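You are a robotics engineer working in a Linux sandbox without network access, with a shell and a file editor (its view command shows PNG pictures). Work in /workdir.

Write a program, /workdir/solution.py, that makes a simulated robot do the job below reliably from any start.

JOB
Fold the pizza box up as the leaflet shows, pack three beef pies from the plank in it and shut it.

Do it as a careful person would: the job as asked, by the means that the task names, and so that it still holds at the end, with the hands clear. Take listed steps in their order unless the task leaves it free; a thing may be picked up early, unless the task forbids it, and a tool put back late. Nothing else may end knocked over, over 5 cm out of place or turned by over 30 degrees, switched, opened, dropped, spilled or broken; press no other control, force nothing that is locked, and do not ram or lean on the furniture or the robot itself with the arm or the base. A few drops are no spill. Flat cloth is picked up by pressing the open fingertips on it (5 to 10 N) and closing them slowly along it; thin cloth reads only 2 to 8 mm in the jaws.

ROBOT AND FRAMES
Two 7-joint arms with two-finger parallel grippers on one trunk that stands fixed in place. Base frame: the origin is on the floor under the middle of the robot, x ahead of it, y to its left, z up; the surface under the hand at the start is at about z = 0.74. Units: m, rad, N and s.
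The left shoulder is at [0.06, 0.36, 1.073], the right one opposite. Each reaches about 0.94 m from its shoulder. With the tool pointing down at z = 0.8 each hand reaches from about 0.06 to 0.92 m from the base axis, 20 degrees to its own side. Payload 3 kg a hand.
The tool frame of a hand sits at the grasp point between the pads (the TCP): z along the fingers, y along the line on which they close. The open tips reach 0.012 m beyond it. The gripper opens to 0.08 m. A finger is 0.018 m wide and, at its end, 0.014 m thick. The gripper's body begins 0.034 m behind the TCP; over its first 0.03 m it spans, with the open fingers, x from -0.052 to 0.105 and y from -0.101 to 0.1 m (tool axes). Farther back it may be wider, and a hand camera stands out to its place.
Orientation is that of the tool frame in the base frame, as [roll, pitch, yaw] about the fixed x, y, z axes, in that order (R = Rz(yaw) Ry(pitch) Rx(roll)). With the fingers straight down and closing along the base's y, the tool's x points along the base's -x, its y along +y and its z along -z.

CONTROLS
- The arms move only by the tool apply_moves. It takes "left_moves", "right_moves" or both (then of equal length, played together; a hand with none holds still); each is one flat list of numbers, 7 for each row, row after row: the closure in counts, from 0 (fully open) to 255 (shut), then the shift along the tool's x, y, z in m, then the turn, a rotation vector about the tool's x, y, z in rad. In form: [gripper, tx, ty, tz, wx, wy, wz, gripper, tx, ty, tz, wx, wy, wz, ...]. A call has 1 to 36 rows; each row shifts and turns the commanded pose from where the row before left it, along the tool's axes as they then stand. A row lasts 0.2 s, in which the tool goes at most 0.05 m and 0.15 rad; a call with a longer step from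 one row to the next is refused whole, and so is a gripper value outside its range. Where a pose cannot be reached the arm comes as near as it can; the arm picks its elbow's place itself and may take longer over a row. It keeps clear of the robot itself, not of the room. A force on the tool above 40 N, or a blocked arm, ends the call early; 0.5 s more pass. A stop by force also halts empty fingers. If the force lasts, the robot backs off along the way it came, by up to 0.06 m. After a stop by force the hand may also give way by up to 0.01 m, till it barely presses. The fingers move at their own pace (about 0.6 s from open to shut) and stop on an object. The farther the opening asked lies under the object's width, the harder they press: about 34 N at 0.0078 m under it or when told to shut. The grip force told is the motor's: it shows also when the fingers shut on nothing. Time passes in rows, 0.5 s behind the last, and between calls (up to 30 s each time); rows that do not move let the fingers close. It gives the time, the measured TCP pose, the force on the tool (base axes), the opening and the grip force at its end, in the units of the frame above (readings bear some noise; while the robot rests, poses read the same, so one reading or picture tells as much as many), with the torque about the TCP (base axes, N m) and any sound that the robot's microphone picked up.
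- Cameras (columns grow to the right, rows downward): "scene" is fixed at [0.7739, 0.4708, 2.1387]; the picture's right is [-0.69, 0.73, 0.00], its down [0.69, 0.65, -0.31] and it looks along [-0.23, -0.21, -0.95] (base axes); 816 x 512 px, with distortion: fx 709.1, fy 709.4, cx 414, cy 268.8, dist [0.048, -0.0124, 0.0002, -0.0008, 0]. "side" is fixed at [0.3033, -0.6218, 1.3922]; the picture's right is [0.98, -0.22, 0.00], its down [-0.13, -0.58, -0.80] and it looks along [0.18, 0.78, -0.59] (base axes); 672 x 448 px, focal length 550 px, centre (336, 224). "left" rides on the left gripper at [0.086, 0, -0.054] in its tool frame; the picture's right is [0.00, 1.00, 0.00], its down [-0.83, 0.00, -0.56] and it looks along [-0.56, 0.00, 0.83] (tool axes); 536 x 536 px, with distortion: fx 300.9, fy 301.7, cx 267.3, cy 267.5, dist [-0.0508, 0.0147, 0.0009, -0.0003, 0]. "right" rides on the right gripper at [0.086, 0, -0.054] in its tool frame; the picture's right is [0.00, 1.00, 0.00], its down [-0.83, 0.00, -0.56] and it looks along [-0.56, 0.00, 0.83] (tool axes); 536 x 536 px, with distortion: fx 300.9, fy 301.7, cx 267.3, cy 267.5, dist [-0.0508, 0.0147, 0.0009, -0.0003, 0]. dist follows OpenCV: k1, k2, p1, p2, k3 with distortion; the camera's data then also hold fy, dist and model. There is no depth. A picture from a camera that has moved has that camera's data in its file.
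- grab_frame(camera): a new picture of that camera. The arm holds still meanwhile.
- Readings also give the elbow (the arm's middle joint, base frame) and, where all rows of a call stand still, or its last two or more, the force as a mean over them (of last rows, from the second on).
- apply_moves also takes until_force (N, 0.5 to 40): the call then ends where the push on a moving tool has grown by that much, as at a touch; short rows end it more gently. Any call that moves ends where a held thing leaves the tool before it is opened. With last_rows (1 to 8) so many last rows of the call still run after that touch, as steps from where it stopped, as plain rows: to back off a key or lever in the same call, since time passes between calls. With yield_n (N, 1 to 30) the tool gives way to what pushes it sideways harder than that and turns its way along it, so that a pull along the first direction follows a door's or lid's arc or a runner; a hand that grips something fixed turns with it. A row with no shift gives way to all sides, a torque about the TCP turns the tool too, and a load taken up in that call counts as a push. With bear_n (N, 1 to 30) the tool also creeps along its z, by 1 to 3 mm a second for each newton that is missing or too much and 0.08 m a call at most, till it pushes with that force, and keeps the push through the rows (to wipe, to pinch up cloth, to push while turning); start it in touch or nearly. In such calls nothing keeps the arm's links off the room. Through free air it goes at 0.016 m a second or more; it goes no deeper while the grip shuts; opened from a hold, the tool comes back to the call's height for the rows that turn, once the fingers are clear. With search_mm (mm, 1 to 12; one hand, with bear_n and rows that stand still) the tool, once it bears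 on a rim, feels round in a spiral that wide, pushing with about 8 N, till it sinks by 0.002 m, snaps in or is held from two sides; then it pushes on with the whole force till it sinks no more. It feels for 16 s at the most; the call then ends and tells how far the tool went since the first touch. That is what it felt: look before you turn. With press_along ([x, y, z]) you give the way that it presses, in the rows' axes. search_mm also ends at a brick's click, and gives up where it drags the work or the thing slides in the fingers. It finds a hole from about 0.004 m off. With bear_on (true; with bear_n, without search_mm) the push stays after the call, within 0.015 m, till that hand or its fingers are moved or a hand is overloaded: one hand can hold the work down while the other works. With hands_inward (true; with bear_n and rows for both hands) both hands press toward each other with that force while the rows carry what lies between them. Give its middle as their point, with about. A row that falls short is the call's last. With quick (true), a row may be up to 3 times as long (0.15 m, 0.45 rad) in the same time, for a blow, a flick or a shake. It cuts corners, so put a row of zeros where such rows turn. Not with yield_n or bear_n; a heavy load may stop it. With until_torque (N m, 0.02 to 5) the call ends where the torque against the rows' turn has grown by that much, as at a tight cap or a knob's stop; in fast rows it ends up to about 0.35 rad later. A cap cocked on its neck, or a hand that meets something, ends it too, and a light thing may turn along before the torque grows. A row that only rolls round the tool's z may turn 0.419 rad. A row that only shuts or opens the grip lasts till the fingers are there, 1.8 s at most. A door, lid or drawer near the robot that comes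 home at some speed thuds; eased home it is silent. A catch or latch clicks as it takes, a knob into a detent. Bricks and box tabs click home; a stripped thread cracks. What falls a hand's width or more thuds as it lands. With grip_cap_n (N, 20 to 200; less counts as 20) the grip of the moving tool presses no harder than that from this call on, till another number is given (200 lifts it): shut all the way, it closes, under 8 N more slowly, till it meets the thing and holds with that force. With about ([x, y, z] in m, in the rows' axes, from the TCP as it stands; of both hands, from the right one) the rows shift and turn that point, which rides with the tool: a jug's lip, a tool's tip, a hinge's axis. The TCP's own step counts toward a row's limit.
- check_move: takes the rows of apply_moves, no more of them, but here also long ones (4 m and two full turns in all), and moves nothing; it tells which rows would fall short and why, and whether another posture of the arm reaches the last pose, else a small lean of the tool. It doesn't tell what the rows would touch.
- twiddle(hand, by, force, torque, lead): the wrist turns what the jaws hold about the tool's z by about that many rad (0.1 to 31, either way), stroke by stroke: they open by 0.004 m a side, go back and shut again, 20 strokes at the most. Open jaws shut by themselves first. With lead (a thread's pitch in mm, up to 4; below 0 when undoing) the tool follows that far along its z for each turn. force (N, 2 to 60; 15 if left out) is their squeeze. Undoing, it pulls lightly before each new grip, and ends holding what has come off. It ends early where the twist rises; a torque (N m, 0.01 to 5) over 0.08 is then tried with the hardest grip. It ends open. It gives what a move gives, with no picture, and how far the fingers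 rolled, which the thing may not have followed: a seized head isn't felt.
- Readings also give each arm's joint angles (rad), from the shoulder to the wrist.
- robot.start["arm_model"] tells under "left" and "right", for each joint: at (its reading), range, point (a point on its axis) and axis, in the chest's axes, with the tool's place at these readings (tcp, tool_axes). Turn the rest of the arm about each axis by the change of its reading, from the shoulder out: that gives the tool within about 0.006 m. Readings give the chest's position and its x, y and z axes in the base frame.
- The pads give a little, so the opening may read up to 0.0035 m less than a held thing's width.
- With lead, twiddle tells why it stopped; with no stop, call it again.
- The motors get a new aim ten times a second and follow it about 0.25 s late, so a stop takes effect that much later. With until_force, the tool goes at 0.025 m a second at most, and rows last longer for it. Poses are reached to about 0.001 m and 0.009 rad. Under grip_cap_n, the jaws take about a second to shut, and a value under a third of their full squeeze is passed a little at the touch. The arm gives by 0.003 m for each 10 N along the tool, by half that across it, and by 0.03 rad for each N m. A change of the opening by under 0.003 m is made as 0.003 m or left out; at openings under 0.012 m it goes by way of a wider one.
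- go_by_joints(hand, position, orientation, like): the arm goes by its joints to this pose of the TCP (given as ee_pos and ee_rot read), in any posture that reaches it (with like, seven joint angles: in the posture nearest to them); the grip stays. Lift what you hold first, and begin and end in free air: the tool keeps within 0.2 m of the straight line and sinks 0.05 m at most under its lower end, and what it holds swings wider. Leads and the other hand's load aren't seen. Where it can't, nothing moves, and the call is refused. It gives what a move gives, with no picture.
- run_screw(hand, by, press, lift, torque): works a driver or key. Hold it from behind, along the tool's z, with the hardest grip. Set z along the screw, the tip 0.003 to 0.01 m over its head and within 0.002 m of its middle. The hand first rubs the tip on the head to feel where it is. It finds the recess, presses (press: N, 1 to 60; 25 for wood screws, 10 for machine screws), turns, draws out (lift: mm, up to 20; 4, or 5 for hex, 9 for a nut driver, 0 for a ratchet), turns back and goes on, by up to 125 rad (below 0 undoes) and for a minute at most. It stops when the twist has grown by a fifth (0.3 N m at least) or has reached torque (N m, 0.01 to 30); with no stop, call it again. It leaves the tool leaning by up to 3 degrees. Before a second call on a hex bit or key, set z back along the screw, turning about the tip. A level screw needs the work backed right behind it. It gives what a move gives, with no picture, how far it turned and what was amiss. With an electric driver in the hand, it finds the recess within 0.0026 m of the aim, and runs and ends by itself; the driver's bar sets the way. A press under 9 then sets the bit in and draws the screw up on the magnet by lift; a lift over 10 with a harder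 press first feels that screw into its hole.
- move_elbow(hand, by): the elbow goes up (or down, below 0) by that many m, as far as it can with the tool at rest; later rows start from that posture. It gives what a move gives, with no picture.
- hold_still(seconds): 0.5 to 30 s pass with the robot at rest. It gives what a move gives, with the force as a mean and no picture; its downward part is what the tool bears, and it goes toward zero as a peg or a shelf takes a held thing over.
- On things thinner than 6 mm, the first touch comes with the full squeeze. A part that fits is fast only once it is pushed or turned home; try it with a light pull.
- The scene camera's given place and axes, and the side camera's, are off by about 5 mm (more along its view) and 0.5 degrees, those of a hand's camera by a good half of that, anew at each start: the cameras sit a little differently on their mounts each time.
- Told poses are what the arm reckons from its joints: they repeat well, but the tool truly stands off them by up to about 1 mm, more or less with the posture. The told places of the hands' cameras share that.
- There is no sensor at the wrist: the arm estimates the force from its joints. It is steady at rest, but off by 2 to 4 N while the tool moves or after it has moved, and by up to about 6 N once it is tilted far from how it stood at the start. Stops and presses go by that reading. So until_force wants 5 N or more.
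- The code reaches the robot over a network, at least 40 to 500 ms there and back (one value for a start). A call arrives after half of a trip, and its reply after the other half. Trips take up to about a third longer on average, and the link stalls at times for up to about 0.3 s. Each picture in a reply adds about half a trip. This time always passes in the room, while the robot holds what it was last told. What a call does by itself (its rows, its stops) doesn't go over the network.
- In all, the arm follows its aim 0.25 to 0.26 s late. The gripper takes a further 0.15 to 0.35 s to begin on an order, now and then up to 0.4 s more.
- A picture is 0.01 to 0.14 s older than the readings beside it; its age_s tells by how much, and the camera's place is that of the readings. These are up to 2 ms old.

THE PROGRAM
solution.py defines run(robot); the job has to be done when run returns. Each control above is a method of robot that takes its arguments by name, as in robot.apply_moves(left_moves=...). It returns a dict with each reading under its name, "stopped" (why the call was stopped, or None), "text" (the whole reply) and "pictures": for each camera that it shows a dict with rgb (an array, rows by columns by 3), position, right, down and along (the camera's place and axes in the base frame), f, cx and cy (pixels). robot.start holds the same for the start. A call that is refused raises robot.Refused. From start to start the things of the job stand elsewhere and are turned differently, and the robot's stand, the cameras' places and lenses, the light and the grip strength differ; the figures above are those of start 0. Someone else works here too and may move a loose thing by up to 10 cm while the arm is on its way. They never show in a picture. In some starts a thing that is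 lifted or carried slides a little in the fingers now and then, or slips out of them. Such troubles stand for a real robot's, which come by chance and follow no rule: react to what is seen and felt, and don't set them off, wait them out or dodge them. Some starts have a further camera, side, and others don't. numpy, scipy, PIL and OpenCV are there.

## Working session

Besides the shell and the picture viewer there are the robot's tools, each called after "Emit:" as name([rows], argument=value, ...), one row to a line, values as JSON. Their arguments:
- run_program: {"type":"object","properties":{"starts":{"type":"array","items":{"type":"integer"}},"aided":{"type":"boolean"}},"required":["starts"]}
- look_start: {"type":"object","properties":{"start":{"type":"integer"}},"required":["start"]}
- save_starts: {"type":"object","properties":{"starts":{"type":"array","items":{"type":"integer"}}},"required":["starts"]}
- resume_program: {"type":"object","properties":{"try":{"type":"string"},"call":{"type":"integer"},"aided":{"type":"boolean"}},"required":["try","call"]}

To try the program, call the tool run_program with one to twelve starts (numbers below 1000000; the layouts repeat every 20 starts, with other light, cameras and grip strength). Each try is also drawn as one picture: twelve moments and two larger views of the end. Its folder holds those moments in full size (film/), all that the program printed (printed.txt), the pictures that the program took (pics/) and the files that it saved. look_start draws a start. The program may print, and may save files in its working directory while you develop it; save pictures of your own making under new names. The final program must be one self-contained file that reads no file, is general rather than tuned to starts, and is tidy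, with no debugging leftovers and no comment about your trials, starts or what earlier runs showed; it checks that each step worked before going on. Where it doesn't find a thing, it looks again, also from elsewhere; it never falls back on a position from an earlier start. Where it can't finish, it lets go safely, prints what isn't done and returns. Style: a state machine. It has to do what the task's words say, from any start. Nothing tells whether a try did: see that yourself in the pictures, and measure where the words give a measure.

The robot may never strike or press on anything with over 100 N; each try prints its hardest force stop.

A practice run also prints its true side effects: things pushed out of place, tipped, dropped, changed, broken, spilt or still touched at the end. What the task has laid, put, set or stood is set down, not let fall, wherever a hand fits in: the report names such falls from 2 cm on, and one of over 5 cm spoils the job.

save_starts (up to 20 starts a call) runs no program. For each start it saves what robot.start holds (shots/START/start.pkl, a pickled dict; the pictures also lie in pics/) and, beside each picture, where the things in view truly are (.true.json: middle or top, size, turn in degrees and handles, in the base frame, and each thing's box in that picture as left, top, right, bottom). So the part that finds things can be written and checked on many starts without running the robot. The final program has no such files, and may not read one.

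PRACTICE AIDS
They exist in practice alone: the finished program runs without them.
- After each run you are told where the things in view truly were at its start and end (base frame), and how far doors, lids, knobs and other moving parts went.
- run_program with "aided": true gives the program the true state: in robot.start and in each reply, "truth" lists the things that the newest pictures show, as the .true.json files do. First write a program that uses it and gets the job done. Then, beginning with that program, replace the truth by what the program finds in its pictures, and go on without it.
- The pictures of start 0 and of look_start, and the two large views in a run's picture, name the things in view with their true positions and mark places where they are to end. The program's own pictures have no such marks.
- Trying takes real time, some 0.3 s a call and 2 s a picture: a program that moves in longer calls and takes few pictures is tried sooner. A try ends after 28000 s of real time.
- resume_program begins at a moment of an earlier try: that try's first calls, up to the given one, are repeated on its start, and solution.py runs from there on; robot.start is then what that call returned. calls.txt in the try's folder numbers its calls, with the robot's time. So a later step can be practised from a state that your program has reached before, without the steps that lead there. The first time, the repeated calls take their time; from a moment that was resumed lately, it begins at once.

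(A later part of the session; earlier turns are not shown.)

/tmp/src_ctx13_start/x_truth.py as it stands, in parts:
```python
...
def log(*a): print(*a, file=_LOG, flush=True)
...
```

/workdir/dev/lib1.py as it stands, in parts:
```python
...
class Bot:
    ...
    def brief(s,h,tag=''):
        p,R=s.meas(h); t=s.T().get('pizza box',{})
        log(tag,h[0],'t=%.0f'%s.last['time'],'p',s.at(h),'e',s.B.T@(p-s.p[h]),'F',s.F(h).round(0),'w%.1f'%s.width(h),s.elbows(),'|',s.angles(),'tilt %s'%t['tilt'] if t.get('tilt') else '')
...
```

Emit:
run_program(starts=[20,23,24,26,29,50], aided=true)

```text
start 20: the program ran to its end; ended at 262 s after 119 calls; force stops 6, the hardest at 40 N; side effects: none; picture: runs/115_start20/film.png
truly, at the start (base frame, m): pizza box middle [0.433, 0.145, 0.741], turned -157.0 degrees; beef pie middle [0.491, 0.568, 0.766], turned 44.0 degrees; pizza box inside top [0.434, 0.143, 0.743], turned -157.0 degrees; beef pie middle [0.628, 0.427, 0.766], turned 124.0 degrees; beef pie middle [0.568, 0.506, 0.766], turned 84.0 degrees; pizza box back wall middle [0.48, 0.034, 0.741], turned to -0.0 degrees (shut 90.0, open 0.0); pizza box inner wall middle [0.365, 0.306, 0.741], turned to 0.0 degrees (shut 90.0, open 0.0); pizza box left back ear middle [0.586, 0.079, 0.741], turned to 0.0 degrees (shut 90.0, open 0.0); pizza box lid middle [0.525, -0.073, 0.741], turned to 0.0 degrees (shut 90.0, open 0.0); pizza box right back ear middle [0.374, -0.011, 0.741], turned to 0.0 degrees (shut 90.0, open 0.0); pizza box wall top middle [0.376, 0.281, 0.741], turned to -0.0 degrees (shut 90.0, open 0.0); pizza box left lid wing middle [0.624, -0.035, 0.741], turned to 0.0 degrees (shut 90.0, open 0.0); pizza box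 left side middle [0.54, 0.19, 0.741], turned to 0.0 degrees (shut 90.0, open 0.0); pizza box front wall middle [0.386, 0.256, 0.741], turned to -0.0 degrees (shut 90.0, open 0.0); pizza box right lid wing middle [0.429, -0.117, 0.741], turned to 0.0 degrees (shut 90.0, open 0.0); pizza box right side middle [0.327, 0.1, 0.741], turned to 0.0 degrees (shut 90.0, open 0.0)
truly, at the end (base frame, m): pizza box middle [0.432, -0.016, 0.741], turned 180.0 degrees; beef pie middle [0.491, 0.568, 0.766], turned 44.0 degrees; pizza box inside top [0.432, -0.018, 0.743], turned 180.0 degrees; beef pie middle [0.628, 0.427, 0.766], turned 124.0 degrees; beef pie middle [0.568, 0.506, 0.766], turned 84.0 degrees; pizza box left side middle [0.548, -0.017, 0.742], turned to 0.6 degrees (shut 90.0, open 0.0); pizza box left back ear middle [0.547, -0.137, 0.742], turned to 1.0 degrees (shut 90.0, open 0.0); pizza box left front ear middle [0.549, 0.106, 0.742], turned to 0.4 degrees (shut 90.0, open 0.0); pizza box inner wall middle [0.434, 0.159, 0.742], turned to 0.0 degrees (shut 90.0, open 0.0); pizza box wall top middle [0.434, 0.132, 0.742], turned to -0.0 degrees (shut 90.0, open 0.0); pizza box back wall middle [0.431, -0.137, 0.741], turned to 0.0 degrees (shut 90.0, open 0.0); pizza box front wall middle [0.433, 0.105, 0.742], turned to 0.1 degrees (shut 90.0, open 0.0); box leaflet middle [0.774, 0.016, 0.873], turned -90.0 degrees; pizza box right front ear middle [0.318, 0.107, 0.742], turned to 0.2 degrees (shut 90.0, open 0.0); pizza box right side middle [0.317, -0.015, 0.742], turned to 0.5 degrees (shut 90.0, open 0.0); pizza box left lid wing middle [0.536, -0.256, 0.742], turned to 0.3 degrees (shut 90.0, open 0.0)
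truly, parts that move: pizza box back wall turns from 90 (shut) to 0 (open) degrees: -0 at the start, -0 to 0.1 on the way, 0 at the end; pizza box inner wall turns from 90 (shut) to 0 (open) degrees: 0 at the start, 0 to 0 on the way, 0 at the end; pizza box left back ear turns from 90 (shut) to 0 (open) degrees: 0 at the start, 0 to 1.1 on the way, 1 at the end; pizza box lid turns from 90 (shut) to 0 (open) degrees: 0 at the start, 0 to 0.3 on the way, -0 at the end; pizza box right back ear turns from 90 (shut) to 0 (open) degrees: 0 at the start, 0 to 0.5 on the way, 0.5 at the end; pizza box wall top turns from 90 (shut) to 0 (open) degrees: -0 at the start, -0 to -0 on the way, -0 at the end; pizza box left lid wing turns from 90 (shut) to 0 (open) degrees: 0 at the start, 0 to 0.3 on the way, 0.3 at the end; pizza box left side turns from 90 (shut) to 0 (open) degrees: 0 at the start, 0 to 1.3 on the way, 0.6 at the end
While lifting the side walls: stopped in row 4 (right hand): the force on the tool passed its limit at 40 N (the readings are from after the stop); the commanded pose is now the measured one
While lifting the side walls: stopped in row 4 (right hand): the force on the tool passed its limit at 40 N (the readings are from after the stop); the commanded pose is now the measured one
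While lifting the side walls: stopped in row 4 (right hand): the force on the tool passed its limit at 40 N (the readings are from after the stop); the commanded pose is now the measured one
While lifting the side walls: stopped in row 3 (right hand): the force on the tool passed its limit at 40 N (the readings are from after the stop); the commanded pose is now the measured one
While lifting the side walls: stopped in row 3 (right hand): the force on the tool passed its limit at 40 N (the readings are from after the stop); the commanded pose is now the measured one
While letting go: stopped in row 16 (right hand): the force on the tool passed its limit at 40 N (the readings are from after the stop); the commanded pose is now the measured one

start 23: the program ran to its end; ended at 218 s after 107 calls; force stops 6, the hardest at 40 N; side effects: none; picture: runs/115_start23/film.png
truly, at the start (base frame, m): pizza box middle [0.437, 0.067, 0.741], turned -173.0 degrees; beef pie middle [0.401, 0.397, 0.766], turned -26.0 degrees; pizza box inside top [0.437, 0.066, 0.743], turned -173.0 degrees; beef pie middle [0.492, 0.359, 0.766], turned -66.0 degrees; beef pie middle [0.59, 0.344, 0.766], turned -106.0 degrees; pizza box left side middle [0.552, 0.082, 0.741], turned to 0.0 degrees (shut 90.0, open 0.0); pizza box back wall middle [0.453, -0.052, 0.741], turned to -0.0 degrees (shut 90.0, open 0.0); pizza box left back ear middle [0.567, -0.037, 0.741], turned to 0.0 degrees (shut 90.0, open 0.0); pizza box front wall middle [0.421, 0.187, 0.741], turned to -0.0 degrees (shut 90.0, open 0.0); pizza box right side middle [0.322, 0.052, 0.741], turned to 0.0 degrees (shut 90.0, open 0.0); pizza box left front ear middle [0.536, 0.204, 0.741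], turned to -0.0 degrees (shut 90.0, open 0.0); pizza box wall top middle [0.418, 0.214, 0.741], turned to -0.0 degrees (shut 90.0, open 0.0); pizza box right back ear middle [0.338, -0.067, 0.741], turned to 0.0 degrees (shut 90.0, open 0.0); pizza box inner wall middle [0.414, 0.241, 0.741], turned to 0.0 degrees (shut 90.0, open 0.0); pizza box lid middle [0.468, -0.167, 0.741], turned to 0.0 degrees (shut 90.0, open 0.0); pizza box right front ear middle [0.306, 0.174, 0.741], turned to -0.0 degrees (shut 90.0, open 0.0)
truly, at the end (base frame, m): pizza box middle [0.447, -0.016, 0.741], turned 180.0 degrees; beef pie middle [0.401, 0.397, 0.766], turned -26.0 degrees; pizza box inside top [0.447, -0.018, 0.743], turned 180.0 degrees; beef pie middle [0.492, 0.359, 0.766], turned -66.0 degrees; beef pie middle [0.59, 0.344, 0.766], turned -106.0 degrees; pizza box left side middle [0.562, -0.017, 0.742], turned to 0.2 degrees (shut 90.0, open 0.0); pizza box left back ear middle [0.561, -0.137, 0.742], turned to 0.6 degrees (shut 90.0, open 0.0); pizza box left front ear middle [0.563, 0.106, 0.742], turned to 0.5 degrees (shut 90.0, open 0.0); pizza box inner wall middle [0.448, 0.159, 0.742], turned to 0.0 degrees (shut 90.0, open 0.0); pizza box back wall middle [0.446, -0.137, 0.741], turned to -0.0 degrees (shut 90.0, open 0.0); pizza box front wall middle [0.447, 0.105, 0.742], turned to 0.1 degrees (shut 90.0, open 0.0); pizza box wall top middle [0.448, 0.132, 0.742], turned to -0.0 degrees (shut 90.0, open 0.0); box leaflet middle [0.754, -0.075, 0.873], turned -76.0 degrees; plank middle [0.493, 0.365, 0.746], turned 74.0 degrees; pizza box right side middle [0.331, -0.015, 0.742], turned to 0.3 degrees (shut 90.0, open 0.0); pizza box right front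 ear middle [0.332, 0.107, 0.742], turned to 0.1 degrees (shut 90.0, open 0.0)
truly, parts that move: pizza box left side turns from 90 (shut) to 0 (open) degrees: 0 at the start, 0 to 0.7 on the way, 0.2 at the end; pizza box back wall turns from 90 (shut) to 0 (open) degrees: -0 at the start, -0 to 0.1 on the way, -0 at the end; pizza box left back ear turns from 90 (shut) to 0 (open) degrees: 0 at the start, 0 to 0.6 on the way, 0.6 at the end; pizza box front wall turns from 90 (shut) to 0 (open) degrees: -0 at the start, -0 to 0.2 on the way, 0.1 at the end; pizza box right side turns from 90 (shut) to 0 (open) degrees: 0 at the start, 0 to 0.3 on the way, 0.3 at the end; pizza box left front ear turns from 90 (shut) to 0 (open) degrees: -0 at the start, -0 to 0.6 on the way, 0.5 at the end; pizza box wall top turns from 90 (shut) to 0 (open) degrees: -0 at the start, -0 to -0 on the way, -0 at the end; pizza box right back ear turns from 90 (shut) to 0 (open) degrees: 0 at the start, 0 to 0.4 on the way, 0.4 at the end
While lifting the side walls: stopped in row 13 (right hand): the force on the tool passed its limit at 40 N (the readings are from after the stop); the commanded pose is now the measured one
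While letting go: stopped in row 10 (right hand): the force on the tool passed its limit at 40 N (the readings are from after the stop); the commanded pose is now the measured one
While lifting the side walls: stopped in row 4 (right hand): the force on the tool passed its limit at 40 N (the readings are from after the stop); the commanded pose is now the measured one
While lifting the side walls: stopped in row 2 (right hand): the force on the tool passed its limit at 40 N (the readings are from after the stop); the commanded pose is now the measured one
While lifting the side walls: stopped in row 4 (right hand): the force on the tool passed its limit at 40 N (the readings are from after the stop); the commanded pose is now the measured one
While lifting the side walls: stopped in row 4 (right hand): the force on the tool passed its limit at 40 N (the readings are from after the stop); the commanded pose is now the measured one

start 24: the program ran to its end; ended at 241 s after 127 calls; force stops 7, the hardest at 40 N; side effects: none; picture: runs/115_start24/film.png
truly, at the start (base frame, m): pizza box middle [0.448, 0.072, 0.741], turned 180.0 degrees; beef pie middle [0.466, 0.363, 0.766], turned -23.0 degrees; pizza box inside top [0.448, 0.07, 0.743], turned 180.0 degrees; beef pie middle [0.656, 0.318, 0.766], turned -103.0 degrees; beef pie middle [0.558, 0.329, 0.766], turned -63.0 degrees; box leaflet middle [0.73, -0.061, 0.873], turned -86.0 degrees; pizza box left back ear middle [0.562, -0.049, 0.741], turned to 0.0 degrees (shut 90.0, open 0.0); pizza box left side middle [0.563, 0.071, 0.741], turned to 0.0 degrees (shut 90.0, open 0.0); pizza box back wall middle [0.447, -0.049, 0.741], turned to -0.0 degrees (shut 90.0, open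 0.0); pizza box left lid wing middle [0.552, -0.168, 0.741], turned to 0.0 degrees (shut 90.0, open 0.0); pizza box lid middle [0.446, -0.164, 0.741], turned to 0.0 degrees (shut 90.0, open 0.0); pizza box left front ear middle [0.564, 0.193, 0.741], turned to -0.0 degrees (shut 90.0, open 0.0); plank middle [0.56, 0.335, 0.746], turned 77.0 degrees; pizza box right back ear middle [0.331, -0.047, 0.741], turned to 0.0 degrees (shut 90.0, open 0.0); pizza box front wall middle [0.449, 0.193, 0.741], turned to -0.0 degrees (shut 90.0, open 0.0); pizza box inner wall middle [0.449, 0.247, 0.741], turned to 0.0 degrees (shut 90.0, open 0.0)
truly, at the end (base frame, m): pizza box middle [0.434, -0.018, 0.741], turned -180.0 degrees; beef pie middle [0.466, 0.363, 0.766], turned -23.0 degrees; pizza box inside top [0.434, -0.02, 0.743], turned -180.0 degrees; beef pie middle [0.656, 0.318, 0.766], turned -103.0 degrees; beef pie middle [0.558, 0.329, 0.766], turned -63.0 degrees; pizza box left side middle [0.55, -0.018, 0.742], turned to 0.8 degrees (shut 90.0, open 0.0); pizza box left back ear middle [0.55, -0.138, 0.742], turned to 0.9 degrees (shut 90.0, open 0.0); pizza box left front ear middle [0.55, 0.105, 0.742], turned to 1.1 degrees (shut 90.0, open 0.0); box leaflet middle [0.73, -0.061, 0.873], turned -86.0 degrees; pizza box inner wall middle [0.434, 0.157, 0.742], turned to 0.0 degrees (shut 90.0, open 0.0); pizza box back wall middle [0.435, -0.139, 0.741], turned to -0.0 degrees (shut 90.0, open 0.0); pizza box front wall middle [0.434, 0.103, 0.742], turned to 0.1 degrees (shut 90.0, open 0.0); pizza box wall top middle [0.434, 0.13, 0.742], turned to -0.0 degrees (shut 90.0, open 0.0); plank middle [0.56, 0.335, 0.746], turned 77.0 degrees; pizza box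 right side middle [0.319, -0.018, 0.742], turned to 0.3 degrees (shut 90.0, open 0.0); pizza box right front ear middle [0.318, 0.104, 0.742], turned to 0.2 degrees (shut 90.0, open 0.0)
truly, parts that move: pizza box left back ear turns from 90 (shut) to 0 (open) degrees: 0 at the start, 0 to 0.9 on the way, 0.9 at the end; pizza box left side turns from 90 (shut) to 0 (open) degrees: 0 at the start, 0 to 1 on the way, 0.8 at the end; pizza box back wall turns from 90 (shut) to 0 (open) degrees: -0 at the start, -0 to 0.1 on the way, -0 at the end; pizza box left lid wing turns from 90 (shut) to 0 (open) degrees: 0 at the start, 0 to 0.3 on the way, 0.3 at the end; pizza box lid turns from 90 (shut) to 0 (open) degrees: 0 at the start, 0 to 0.1 on the way, -0 at the end; pizza box left front ear turns from 90 (shut) to 0 (open) degrees: -0 at the start, -0 to 1.4 on the way, 1.1 at the end; pizza box right back ear turns from 90 (shut) to 0 (open) degrees: 0 at the start, 0 to 0.4 on the way, 0.3 at the end; pizza box front wall turns from 90 (shut) to 0 (open) degrees: -0 at the start, -0 to 0.2 on the way, 0.1 at the end
While lifting the side walls: stopped in row 3 (right hand): the force on the tool passed its limit at 40 N (the readings are from after the stop); the commanded pose is now the measured one
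While lifting the side walls: stopped in row 3 (right hand): the force on the tool passed its limit at 40 N (the readings are from after the stop); the commanded pose is now the measured one
While lifting the side walls: stopped in row 3 (right hand): the force on the tool passed its limit at 40 N (the readings are from after the stop); the commanded pose is now the measured one
While letting go: stopped in row 3 (right hand): the force on the tool passed its limit at 40 N (the readings are from after the stop); the commanded pose is now the measured one
While lifting the side walls: stopped in row 2 (right hand): the force on the tool passed its limit at 40 N (the readings are from after the stop); the commanded pose is now the measured one
While letting go: stopped in row 4 (right hand): the force on the tool passed its limit at 40 N (the readings are from after the stop); the commanded pose is now the measured one
While lifting the side walls: stopped in row 3 (right hand): the force on the tool passed its limit at 40 N (the readings are from after the stop); the commanded pose is now the measured one

start 26: the program ran to its end; ended at 253 s after 113 calls; force stops 6, the hardest at 40 N; side effects: none; picture: runs/115_start26/film.png
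truly, at the start (base frame, m): pizza box middle [0.437, 0.114, 0.741], turned 174.0 degrees; beef pie middle [0.481, 0.493, 0.766], turned -34.0 degrees; pizza box inside top [0.436, 0.112, 0.743], turned 174.0 degrees; beef pie middle [0.572, 0.532, 0.766], turned -74.0 degrees; beef pie middle [0.384, 0.477, 0.766], turned 6.0 degrees; pizza box back wall middle [0.424, -0.007, 0.741], turned to -0.0 degrees (shut 90.0, open 0.0); pizza box left side middle [0.552, 0.101, 0.741], turned to 0.0 degrees (shut 90.0, open 0.0); pizza box left back ear middle [0.539, -0.018, 0.741], turned to 0.0 degrees (shut 90.0, open 0.0); pizza box right side middle [0.322, 0.126, 0.741], turned to 0.0 degrees (shut 90.0, open 0.0); pizza box right back ear middle [0.309, 0.006, 0.741], turned to 0.0 degrees (shut 90.0, open 0.0); pizza box front wall middle [0.449, 0.234, 0.741], turned to -0.0 degrees (shut 90.0, open 0.0); pizza box lid middle [0.412, -0.121, 0.741], turned to 0.0 degrees (shut 90.0, open 0.0); pizza box left front ear middle [0.564, 0.223, 0.741], turned to -0.0 degrees (shut 90.0, open 0.0); pizza box left lid wing middle [0.517, -0.136, 0.741], turned to 0.0 degrees (shut 90.0, open 0.0); pizza box wall top middle [0.452, 0.261, 0.741], turned to -0.0 degrees (shut 90.0, open 0.0); pizza box inner wall middle [0.455, 0.288, 0.741], turned to 0.0 degrees (shut 90.0, open 0.0)
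truly, at the end (base frame, m): pizza box middle [0.418, -0.014, 0.742], turned -179.0 degrees; beef pie middle [0.481, 0.493, 0.766], turned -34.0 degrees; pizza box inside top [0.418, -0.016, 0.743], turned -179.0 degrees; beef pie middle [0.572, 0.532, 0.766], turned -74.0 degrees; beef pie middle [0.384, 0.477, 0.766], turned 6.0 degrees; pizza box left side middle [0.534, -0.012, 0.742], turned to 0.4 degrees (shut 90.0, open 0.0); pizza box left back ear middle [0.536, -0.132, 0.742], turned to 0.8 degrees (shut 90.0, open 0.0); pizza box left front ear middle [0.53, 0.111, 0.742], turned to 0.4 degrees (shut 90.0, open 0.0); pizza box inner wall middle [0.414, 0.161, 0.742], turned to 0.0 degrees (shut 90.0, open 0.0); pizza box back wall middle [0.421, -0.135, 0.742], turned to -0.0 degrees (shut 90.0, open 0.0); pizza box wall top middle [0.414, 0.134, 0.742], turned to -0.0 degrees (shut 90.0, open 0.0); pizza box front wall middle [0.415, 0.106, 0.742], turned to 0.1 degrees (shut 90.0, open 0.0); pizza box right front ear middle [0.299, 0.105, 0.742], turned to 0.2 degrees (shut 90.0, open 0.0); pizza box right side middle [0.302, -0.017, 0.742], turned to 0.3 degrees (shut 90.0, open 0.0); pizza box left lid wing middle [0.53, -0.251, 0.742], turned to 0.2 degrees (shut 90.0, open 0.0); pizza box right back ear middle [0.305, -0.137, 0.742], turned to 0.3 degrees (shut 90.0, open 0.0)
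truly, parts that move: pizza box back wall turns from 90 (shut) to 0 (open) degrees: -0 at the start, -0 to 0.1 on the way, -0 at the end; pizza box left side turns from 90 (shut) to 0 (open) degrees: 0 at the start, 0 to 1.4 on the way, 0.4 at the end; pizza box left back ear turns from 90 (shut) to 0 (open) degrees: 0 at the start, 0 to 0.8 on the way, 0.8 at the end; pizza box right side turns from 90 (shut) to 0 (open) degrees: 0 at the start, 0 to 0.4 on the way, 0.3 at the end; pizza box right back ear turns from 90 (shut) to 0 (open) degrees: 0 at the start, 0 to 0.4 on the way, 0.3 at the end; pizza box front wall turns from 90 (shut) to 0 (open) degrees: -0 at the start, -0 to 0.3 on the way, 0.1 at the end; pizza box lid turns from 90 (shut) to 0 (open) degrees: 0 at the start, 0 to 0.2 on the way, 0 at the end; pizza box left front ear turns from 90 (shut) to 0 (open) degrees: -0 at the start, -0 to 0.6 on the way, 0.4 at the end
While lifting the side walls: stopped in row 3 (right hand): the force on the tool passed its limit at 40 N (the readings are from after the stop); the commanded pose is now the measured one
While lifting the side walls: stopped in row 15 (right hand): the force on the tool passed its limit at 40 N (the readings are from after the stop); the commanded pose is now the measured one
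While letting go: stopped in row 15 (right hand): the force on the tool passed its limit at 40 N (the readings are from after the stop); the commanded pose is now the measured one
While lifting the side walls: stopped in row 6 (right hand): the force on the tool passed its limit at 40 N (the readings are from after the stop); the commanded pose is now the measured one
While lifting the side walls: stopped in row 3 (right hand): the force on the tool passed its limit at 40 N (the readings are from after the stop); the commanded pose is now the measured one
While lifting the side walls: stopped in row 5 (right hand): the force on the tool passed its limit at 40 N (the readings are from after the stop); the commanded pose is now the measured one

start 29: the program ran to its end; ended at 219 s after 112 calls; force stops 6, the hardest at 40 N; side effects: none; picture: runs/115_start29/film.png
truly, at the start (base frame, m): pizza box middle [0.415, -0.004, 0.741], turned -172.0 degrees; beef pie middle [0.537, 0.335, 0.766], turned 138.0 degrees; pizza box inside top [0.416, -0.006, 0.743], turned -172.0 degrees; beef pie middle [0.635, 0.337, 0.766], turned 178.0 degrees; beef pie middle [0.441, 0.31, 0.766], turned 98.0 degrees; pizza box left back ear middle [0.546, -0.108, 0.741], turned to 0.0 degrees (shut 90.0, open 0.0); pizza box back wall middle [0.432, -0.124, 0.741], turned to -0.0 degrees (shut 90.0, open 0.0); pizza box left side middle [0.53, 0.012, 0.741], turned to 0.0 degrees (shut 90.0, open 0.0); plank middle [0.538, 0.329, 0.746], turned -82.0 degrees; pizza box inner wall middle [0.391, 0.169, 0.741], turned to 0.0 degrees (shut 90.0, open 0.0); pizza box right back ear middle [0.318, -0.14, 0.741], turned to 0.0 degrees (shut 90.0, open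 0.0); pizza box lid middle [0.448, -0.238, 0.741], turned to 0.0 degrees (shut 90.0, open 0.0); pizza box left lid wing middle [0.553, -0.227, 0.741], turned to 0.0 degrees (shut 90.0, open 0.0); pizza box right side middle [0.301, -0.021, 0.741], turned to 0.0 degrees (shut 90.0, open 0.0); pizza box front wall middle [0.399, 0.115, 0.741], turned to -0.0 degrees (shut 90.0, open 0.0); pizza box left front ear middle [0.513, 0.133, 0.741], turned to -0.0 degrees (shut 90.0, open 0.0)
truly, at the end (base frame, m): pizza box middle [0.437, -0.019, 0.742], turned 180.0 degrees; beef pie middle [0.537, 0.335, 0.766], turned 138.0 degrees; pizza box inside top [0.437, -0.021, 0.743], turned 180.0 degrees; beef pie middle [0.635, 0.337, 0.766], turned 178.0 degrees; beef pie middle [0.441, 0.31, 0.766], turned 98.0 degrees; pizza box left side middle [0.552, -0.02, 0.742], turned to 0.3 degrees (shut 90.0, open 0.0); pizza box left back ear middle [0.551, -0.14, 0.742], turned to 1.0 degrees (shut 90.0, open 0.0); pizza box left front ear middle [0.553, 0.103, 0.742], turned to 0.3 degrees (shut 90.0, open 0.0); pizza box inner wall middle [0.438, 0.156, 0.742], turned to -0.0 degrees (shut 90.0, open 0.0); pizza box front wall middle [0.437, 0.102, 0.742], turned to 0.1 degrees (shut 90.0, open 0.0); pizza box back wall middle [0.436, -0.14, 0.742], turned to -0.0 degrees (shut 90.0, open 0.0); pizza box wall top middle [0.437, 0.129, 0.742], turned to -0.0 degrees (shut 90.0, open 0.0); plank middle [0.538, 0.329, 0.746], turned -82.0 degrees; pizza box right side middle [0.321, -0.018, 0.742], turned to 0.2 degrees (shut 90.0, open 0.0); pizza box right front ear middle [0.322, 0.104, 0.742], turned to 0.2 degrees (shut 90.0, open 0.0); pizza box left lid wing middle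 [0.541, -0.259, 0.742], turned to 0.2 degrees (shut 90.0, open 0.0)
truly, parts that move: pizza box left back ear turns from 90 (shut) to 0 (open) degrees: 0 at the start, 0 to 1 on the way, 1 at the end; pizza box back wall turns from 90 (shut) to 0 (open) degrees: -0 at the start, -0 to 0.1 on the way, -0 at the end; pizza box left side turns from 90 (shut) to 0 (open) degrees: 0 at the start, 0 to 1.1 on the way, 0.3 at the end; pizza box inner wall turns from 90 (shut) to 0 (open) degrees: 0 at the start, 0 to 0 on the way, -0 at the end; pizza box right back ear turns from 90 (shut) to 0 (open) degrees: 0 at the start, 0 to 0.8 on the way, 0.6 at the end; pizza box lid turns from 90 (shut) to 0 (open) degrees: 0 at the start, 0 to 0 on the way, 0 at the end; pizza box left lid wing turns from 90 (shut) to 0 (open) degrees: 0 at the start, 0 to 0.2 on the way, 0.2 at the end; pizza box right side turns from 90 (shut) to 0 (open) degrees: 0 at the start, 0 to 0.2 on the way, 0.2 at the end
While lifting the side walls: stopped in row 3 (right hand): the force on the tool passed its limit at 40 N (the readings are from after the stop); the commanded pose is now the measured one
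While letting go: stopped in row 15 (right hand): the force on the tool passed its limit at 40 N (the readings are from after the stop); the commanded pose is now the measured one
While lifting the side walls: stopped in row 4 (right hand): the force on the tool passed its limit at 40 N (the readings are from after the stop); the commanded pose is now the measured one
While lifting the side walls: stopped in row 3 (right hand): the force on the tool passed its limit at 40 N (the readings are from after the stop); the commanded pose is now the measured one
While lifting the side walls: stopped in row 3 (right hand): the force on the tool passed its limit at 40 N (the readings are from after the stop); the commanded pose is now the measured one
While lifting the side walls: stopped in row 4 (right hand): the force on the tool passed its limit at 40 N (the readings are from after the stop); the commanded pose is now the measured one

start 50: the program ran to its end; ended at 378 s after 159 calls; force stops 4, the hardest at 40 N; side effects: none; picture: runs/115_start50/film.png
truly, at the start (base frame, m): pizza box middle [0.606, 0.196, 0.741], turned 171.0 degrees; beef pie middle [0.68, 0.505, 0.766], turned -94.0 degrees; pizza box inside top [0.606, 0.194, 0.743], turned 171.0 degrees; beef pie middle [0.581, 0.499, 0.766], turned -54.0 degrees; beef pie middle [0.484, 0.517, 0.766], turned -14.0 degrees; pizza box lid middle [0.57, -0.037, 0.741], turned to 0.0 degrees (shut 90.0, open 0.0); pizza box right lid wing middle [0.465, -0.024, 0.741], turned to 0.0 degrees (shut 90.0, open 0.0); pizza box back wall middle [0.588, 0.077, 0.741], turned to -0.0 degrees (shut 90.0, open 0.0); pizza box right back ear middle [0.474, 0.095, 0.741], turned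 to 0.0 degrees (shut 90.0, open 0.0); pizza box left lid wing middle [0.674, -0.057, 0.741], turned to 0.0 degrees (shut 90.0, open 0.0); pizza box lid flap middle [0.553, -0.147, 0.741], turned to 0.0 degrees (shut 90.0, open 0.0); pizza box left back ear middle [0.702, 0.06, 0.741], turned to 0.0 degrees (shut 90.0, open 0.0); pizza box right side middle [0.492, 0.214, 0.741], turned to 0.0 degrees (shut 90.0, open 0.0); plank middle [0.581, 0.505, 0.746], turned 86.0 degrees; pizza box left side middle [0.72, 0.178, 0.741], turned to 0.0 degrees (shut 90.0, open 0.0); pizza box right front ear middle [0.511, 0.335, 0.741], turned to -0.0 degrees (shut 90.0, open 0.0)
truly, at the end (base frame, m): pizza box middle [0.506, -0.014, 0.741], turned 179.0 degrees; beef pie middle [0.68, 0.505, 0.766], turned -94.0 degrees; pizza box inside top [0.506, -0.015, 0.743], turned 179.0 degrees; beef pie middle [0.581, 0.499, 0.766], turned -54.0 degrees; beef pie middle [0.484, 0.517, 0.766], turned -14.0 degrees; pizza box lid middle [0.503, -0.25, 0.741], turned to -0.0 degrees (shut 90.0, open 0.0); pizza box front wall middle [0.507, 0.107, 0.742], turned to 0.0 degrees (shut 90.0, open 0.0); pizza box wall top middle [0.508, 0.135, 0.742], turned to -0.0 degrees (shut 90.0, open 0.0); pizza box back wall middle [0.504, -0.134, 0.741], turned to 0.0 degrees (shut 90.0, open 0.0); pizza box right lid wing middle [0.397, -0.252, 0.742], turned to 0.0 degrees (shut 90.0, open 0.0); pizza box left lid wing middle [0.609, -0.254, 0.742], turned to 0.3 degrees (shut 90.0, open 0.0); pizza box inner wall middle [0.508, 0.162, 0.742], turned to 0.0 degrees (shut 90.0, open 0.0); pizza box lid flap middle [0.501, -0.361, 0.742], turned to 0.6 degrees (shut 90.0, open 0.0); pizza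 box right front ear middle [0.392, 0.11, 0.742], turned to 0.1 degrees (shut 90.0, open 0.0); pizza box left front ear middle [0.623, 0.107, 0.742], turned to 0.7 degrees (shut 90.0, open 0.0); pizza box right side middle [0.39, -0.012, 0.742], turned to 0.4 degrees (shut 90.0, open 0.0)
truly, parts that move: pizza box lid turns from 90 (shut) to 0 (open) degrees: 0 at the start, 0 to 0.3 on the way, -0 at the end; pizza box right lid wing turns from 90 (shut) to 0 (open) degrees: 0 at the start, 0 to 0 on the way, 0 at the end; pizza box back wall turns from 90 (shut) to 0 (open) degrees: -0 at the start, -0 to 0.1 on the way, 0 at the end; pizza box right back ear turns from 90 (shut) to 0 (open) degrees: 0 at the start, 0 to 0.3 on the way, 0.3 at the end; pizza box left lid wing turns from 90 (shut) to 0 (open) degrees: 0 at the start, 0 to 0.3 on the way, 0.3 at the end; pizza box lid flap turns from 90 (shut) to 0 (open) degrees: 0 at the start, 0 to 0.7 on the way, 0.6 at the end; pizza box left back ear turns from 90 (shut) to 0 (open) degrees: 0 at the start, 0 to 1.3 on the way, 1.2 at the end; pizza box right side turns from 90 (shut) to 0 (open) degrees: 0 at the start, 0 to 0.4 on the way, 0.4 at the end
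While lifting the side walls: stopped in row 3 (right hand): the force on the tool passed its limit at 40 N (the readings are from after the stop); the commanded pose is now the measured one
While lifting the side walls: stopped in row 3 (right hand): the force on the tool passed its limit at 40 N (the readings are from after the stop); the commanded pose is now the measured one
While lifting the side walls: stopped in row 3 (right hand): the force on the tool passed its limit at 40 N (the readings are from after the stop); the commanded pose is now the measured one
While letting go: stopped in row 16 (right hand): the force on the tool passed its limit at 40 N (the readings are from after the stop); the commanded pose is now the measured one
Not finished: lifting the side walls did not succeed, and the steps after it are not done.
```

```bash
cd /workdir; cat > dev/brief.sh <<'SH'
#!/bin/bash
# brief.sh [RUN] : the states that were run, troubles and key angles, for a batch of runs
n=${1:-$(ls /workdir/runs | sort -V | tail -1 | cut -d_ -f1)}; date
for d in $(ls -d /workdir/runs/${n}_* | sort -V); do echo "== $d"
grep -E "^[a-z_]+ +t=" $d/log.txt | awk '{print $1}' | uniq -c | awk '{printf "%s%s ", $2, ($1>1?"x"$1:"")}'; echo
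grep -E "^(start_side|start_wing|wings|press) |STOP|TROUBLE|NOTE|NOT SEEN" $d/log.txt | sed -e 's/ elb .* q3 [-0-9.]* [-0-9.]*//' -e 's/  */ /g' -e 's/!TRUE \[[^]]*\]/!/' | cut -c1-${2:-130}; tail -1 $d/printed.txt | cut -c1-150; done
SH
chmod +x dev/brief.sh; dev/brief.sh
```

```text
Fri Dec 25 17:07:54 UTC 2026
== /workdir/runs/115_start20
calib find placex2 start_sidex5 
STOP 93 pinch_up/start_one r[101 2 32] e[0 0 0] F[0 -2 3] w68.6 g0 
 TROUBLE stopped in row 4 (right hand): the force on the tool passed its limit at 40 N (t
start_side t=107 box 436 -18 -0.7 
STOP 127 pinch_up/start_one r[100 1 33] e[0 0 0] F[0 -1 2] w68.9 g0 
 TROUBLE stopped in row 4 (right hand): the force on the tool passed its limit at 40 N (t
start_side t=142 box 434 -17 -0.6 
STOP 160 pinch_up/start_one r[101 2 32] e[0 0 0] F[-1 -2 6] w68.9 g0 
 TROUBLE stopped in row 4 (right hand): the force on the tool passed its limit at 40 N (t
start_side t=175 box 435 -17 -0.8 
start_side t=207 box 437 -16 -1.0 
STOP 228 pinch_up/start_one r[98 1 35] e[0 0 0] F[1 -2 5] w65.8 g0 
 TROUBLE stopped in row 3 (right hand): the force on the tool passed its limit at 40 N (t
start_side t=242 box 436 -17 -1.1 inner=-0
STOP 254 pinch_up/start_one r[104 0 15] e[0 0 0] F[-0 1 -0] w73.8 g0 
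 TROUBLE stopped in row 3 (right hand): the force on the tool passed its limit at 40 N (t
STOP 259 back_out/let_go r[106 2 15] e[0 0 0] F[-1 0 3] w75.6 g1 
While letting go: stopped in row 16 (right hand): the force on the tool passed its limit at 40 N (the readings are from after the stop); the commanded
== /workdir/runs/115_start23
calib find placex2 start_sidex4 
STOP 79 pinch_up/start_one r[104 1 18] e[0 0 0] F[1 0 1] w77.7 g0 
 TROUBLE stopped in row 13 (right hand): the force on the tool passed its limit at 40 N (
STOP 81 back_out/let_go r[105 0 21] e[0 0 0] F[1 1 1] w67.6 g0 
start_side t=93 box 437 -17 -0.1 
STOP 111 pinch_up/start_one r[101 2 32] e[0 0 0] F[2 0 3] w68.4 g0 
 TROUBLE stopped in row 4 (right hand): the force on the tool passed its limit at 40 N (t
start_side t=125 box 437 -16 -0.2 
STOP 144 pinch_up/start_one r[94 0 36] e[0 0 0] F[1 2 5] w62.9 g0 
 TROUBLE stopped in row 2 (right hand): the force on the tool passed its limit at 40 N (t
start_side t=159 box 444 -15 -0.6 
STOP 178 pinch_up/start_one r[98 2 34] e[0 0 0] F[2 0 5] w65.8 g0 
 TROUBLE stopped in row 4 (right hand): the force on the tool passed its limit at 40 N (t
start_side t=194 box 445 -16 -0.6 
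STOP 213 pinch_up/start_one r[100 2 32] e[0 0 0] F[-0 1 6] w69.0 g0 
 TROUBLE stopped in row 4 (right hand): the force on the tool passed its limit at 40 N (t
While lifting the side walls: stopped in row 4 (right hand): the force on the tool passed its limit at 40 N (the readings are from after the stop); th
== /workdir/runs/115_start24
calib find placex2 start_sidex5 place 
start_side t=93 box 437 -20 -0.2 
STOP 110 pinch_up/start_one r[97 2 34] e[0 0 0] F[-0 -0 6] w65.8 g0 
 TROUBLE stopped in row 3 (right hand): the force on the tool passed its limit at 40 N (t
start_side t=123 box 436 -18 -0.4 top=-2
STOP 141 pinch_up/start_one r[94 0 36] e[0 0 0] F[-2 -1 7] w65.8 g0 
 TROUBLE stopped in row 3 (right hand): the force on the tool passed its limit at 40 N (t
start_side t=155 box 445 -18 -0.9 
STOP 166 pinch_up/start_one r[104 1 15] e[0 0 0] F[-1 1 0] w70.0 g0 
 TROUBLE stopped in row 3 (right hand): the force on the tool passed its limit at 40 N (t
STOP 167 back_out/let_go r[103 2 19] e[0 0 0] F[1 1 6] w65.0 g0 
start_side t=179 box 443 -17 -0.5 
STOP 188 pinch_up/start_one r[104 1 15] e[0 0 0] F[1 -0 1] w76.0 g0 
 TROUBLE stopped in row 2 (right hand): the force on the tool passed its limit at 40 N (t
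STOP 189 back_out/let_go r[104 1 23] e[0 0 0] F[-0 -1 6] w67.0 g0 
start_side t=201 box 447 -15 -0.7 top=-4
STOP 236 pinch_up/start_one r[96 1 35] e[0 0 0] F[1 -2 9] w65.8 g0 
 TROUBLE stopped in row 3 (right hand): the force on the tool passed its limit at 40 N (t
While lifting the side walls: stopped in row 3 (right hand): the force on the tool passed its limit at 40 N (the readings are from after the stop); th
== /workdir/runs/115_start26
calib find placex2 start_sidex5 
STOP 78 pinch_up/start_one r[104 1 14] e[0 0 0] F[-1 1 1] w74.0 g0 
 TROUBLE stopped in row 3 (right hand): the force on the tool passed its limit at 40 N (t
start_side t=96 box 431 -19 0.2 
STOP 108 pinch_up/start_one r[103 1 20] e[0 0 0] F[-1 -0 6] w77.6 g0 
 TROUBLE stopped in row 15 (right hand): the force on the tool passed its limit at 40 N (
STOP 112 back_out/let_go r[106 1 18] e[0 0 0] F[0 0 3] w70.0 g0 
start_side t=124 box 433 -17 0.3 
start_side t=154 box 433 -15 0.3 
STOP 178 pinch_up/start_one r[103 1 28] e[0 0 0] F[-0 -2 5] w74.4 g0 
 TROUBLE stopped in row 6 (right hand): the force on the tool passed its limit at 40 N (t
start_side t=197 box 431 -14 0.5 
STOP 207 pinch_up/start_one r[105 1 14] e[0 0 0] F[1 -1 5] w69.6 g0 
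 TROUBLE stopped in row 3 (right hand): the force on the tool passed its limit at 40 N (t
start_side t=226 box 427 -15 0.7 
STOP 248 pinch_up/start_one r[100 2 31] e[0 0 0] F[-2 -4 10] w69.0 g0 
 TROUBLE stopped in row 5 (right hand): the force on the tool passed its limit at 40 N (t
While lifting the side walls: stopped in row 5 (right hand): the force on the tool passed its limit at 40 N (the readings are from after the stop); th
== /workdir/runs/115_start29
calib find placex2 start_sidex4 place 
STOP 71 pinch_up/start_one r[104 -0 14] e[0 0 0] F[1 3 0] w69.4 g0 
 TROUBLE stopped in row 3 (right hand): the force on the tool passed its limit at 40 N (t
STOP 75 back_out/let_go r[105 1 15] e[0 0 0] F[-0 0 6] w76.0 g0 
start_side t=87 box 432 -18 0.2 
STOP 105 pinch_up/start_one r[99 1 33] e[0 0 0] F[-2 1 6] w68.8 g0 
 TROUBLE stopped in row 4 (right hand): the force on the tool passed its limit at 40 N (t
start_side t=119 box 431 -19 0.3 
STOP 130 pinch_up/start_one r[103 1 14] e[0 0 0] F[1 1 -0] w72.8 g1 
 TROUBLE stopped in row 3 (right hand): the force on the tool passed its limit at 40 N (t
start_side t=148 box 428 -19 0.3 
STOP 158 pinch_up/start_one r[103 1 15] e[0 0 0] F[-0 0 -1] w71.0 g0 
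 TROUBLE stopped in row 3 (right hand): the force on the tool passed its limit at 40 N (t
start_side t=177 box 423 -20 0.7 
STOP 215 pinch_up/start_one r[101 1 32] e[0 0 0] F[-0 -0 5] w69.1 g0 
 TROUBLE stopped in row 4 (right hand): the force on the tool passed its limit at 40 N (t
While lifting the side walls: stopped in row 4 (right hand): the force on the tool passed its limit at 40 N (the readings are from after the stop); th
== /workdir/runs/115_start50
calib find placex2 start_sidex8 
STOP 121 pinch_up/start_one r[104 1 14] e[0 0 0] F[0 0 2] w69.7 g0 
 TROUBLE stopped in row 3 (right hand): the force on the tool passed its limit at 40 N (t
start_side t=141 box 492 -20 -0.0 
start_side t=174 box 495 -18 -0.1 
start_side t=206 box 498 -17 -0.4 
start_side t=243 box 491 -17 0.0 
start_side t=278 box 492 -17 -0.1 
STOP 297 pinch_up/start_one r[95 2 36] e[0 0 0] F[2 1 4] w64.9 g0 
 TROUBLE stopped in row 3 (right hand): the force on the tool passed its limit at 40 N (t
start_side t=313 box 500 -16 -0.5 top=-0 inner=-1
start_side t=348 box 504 -15 -0.6 
STOP 358 pinch_up/start_one r[103 0 14] e[0 0 0] F[1 -0 2] w70.1 g0 
 TROUBLE stopped in row 3 (right hand): the force on the tool passed its limit at 40 N (t
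STOP 363 back_out/let_go r[108 2 15] e[0 0 0] F[-0 -1 3] w76.0 g0 
start_side t=377 box 506 -13 -0.6 
Not finished: lifting the side walls did not succeed, and the steps after it are not done.
```

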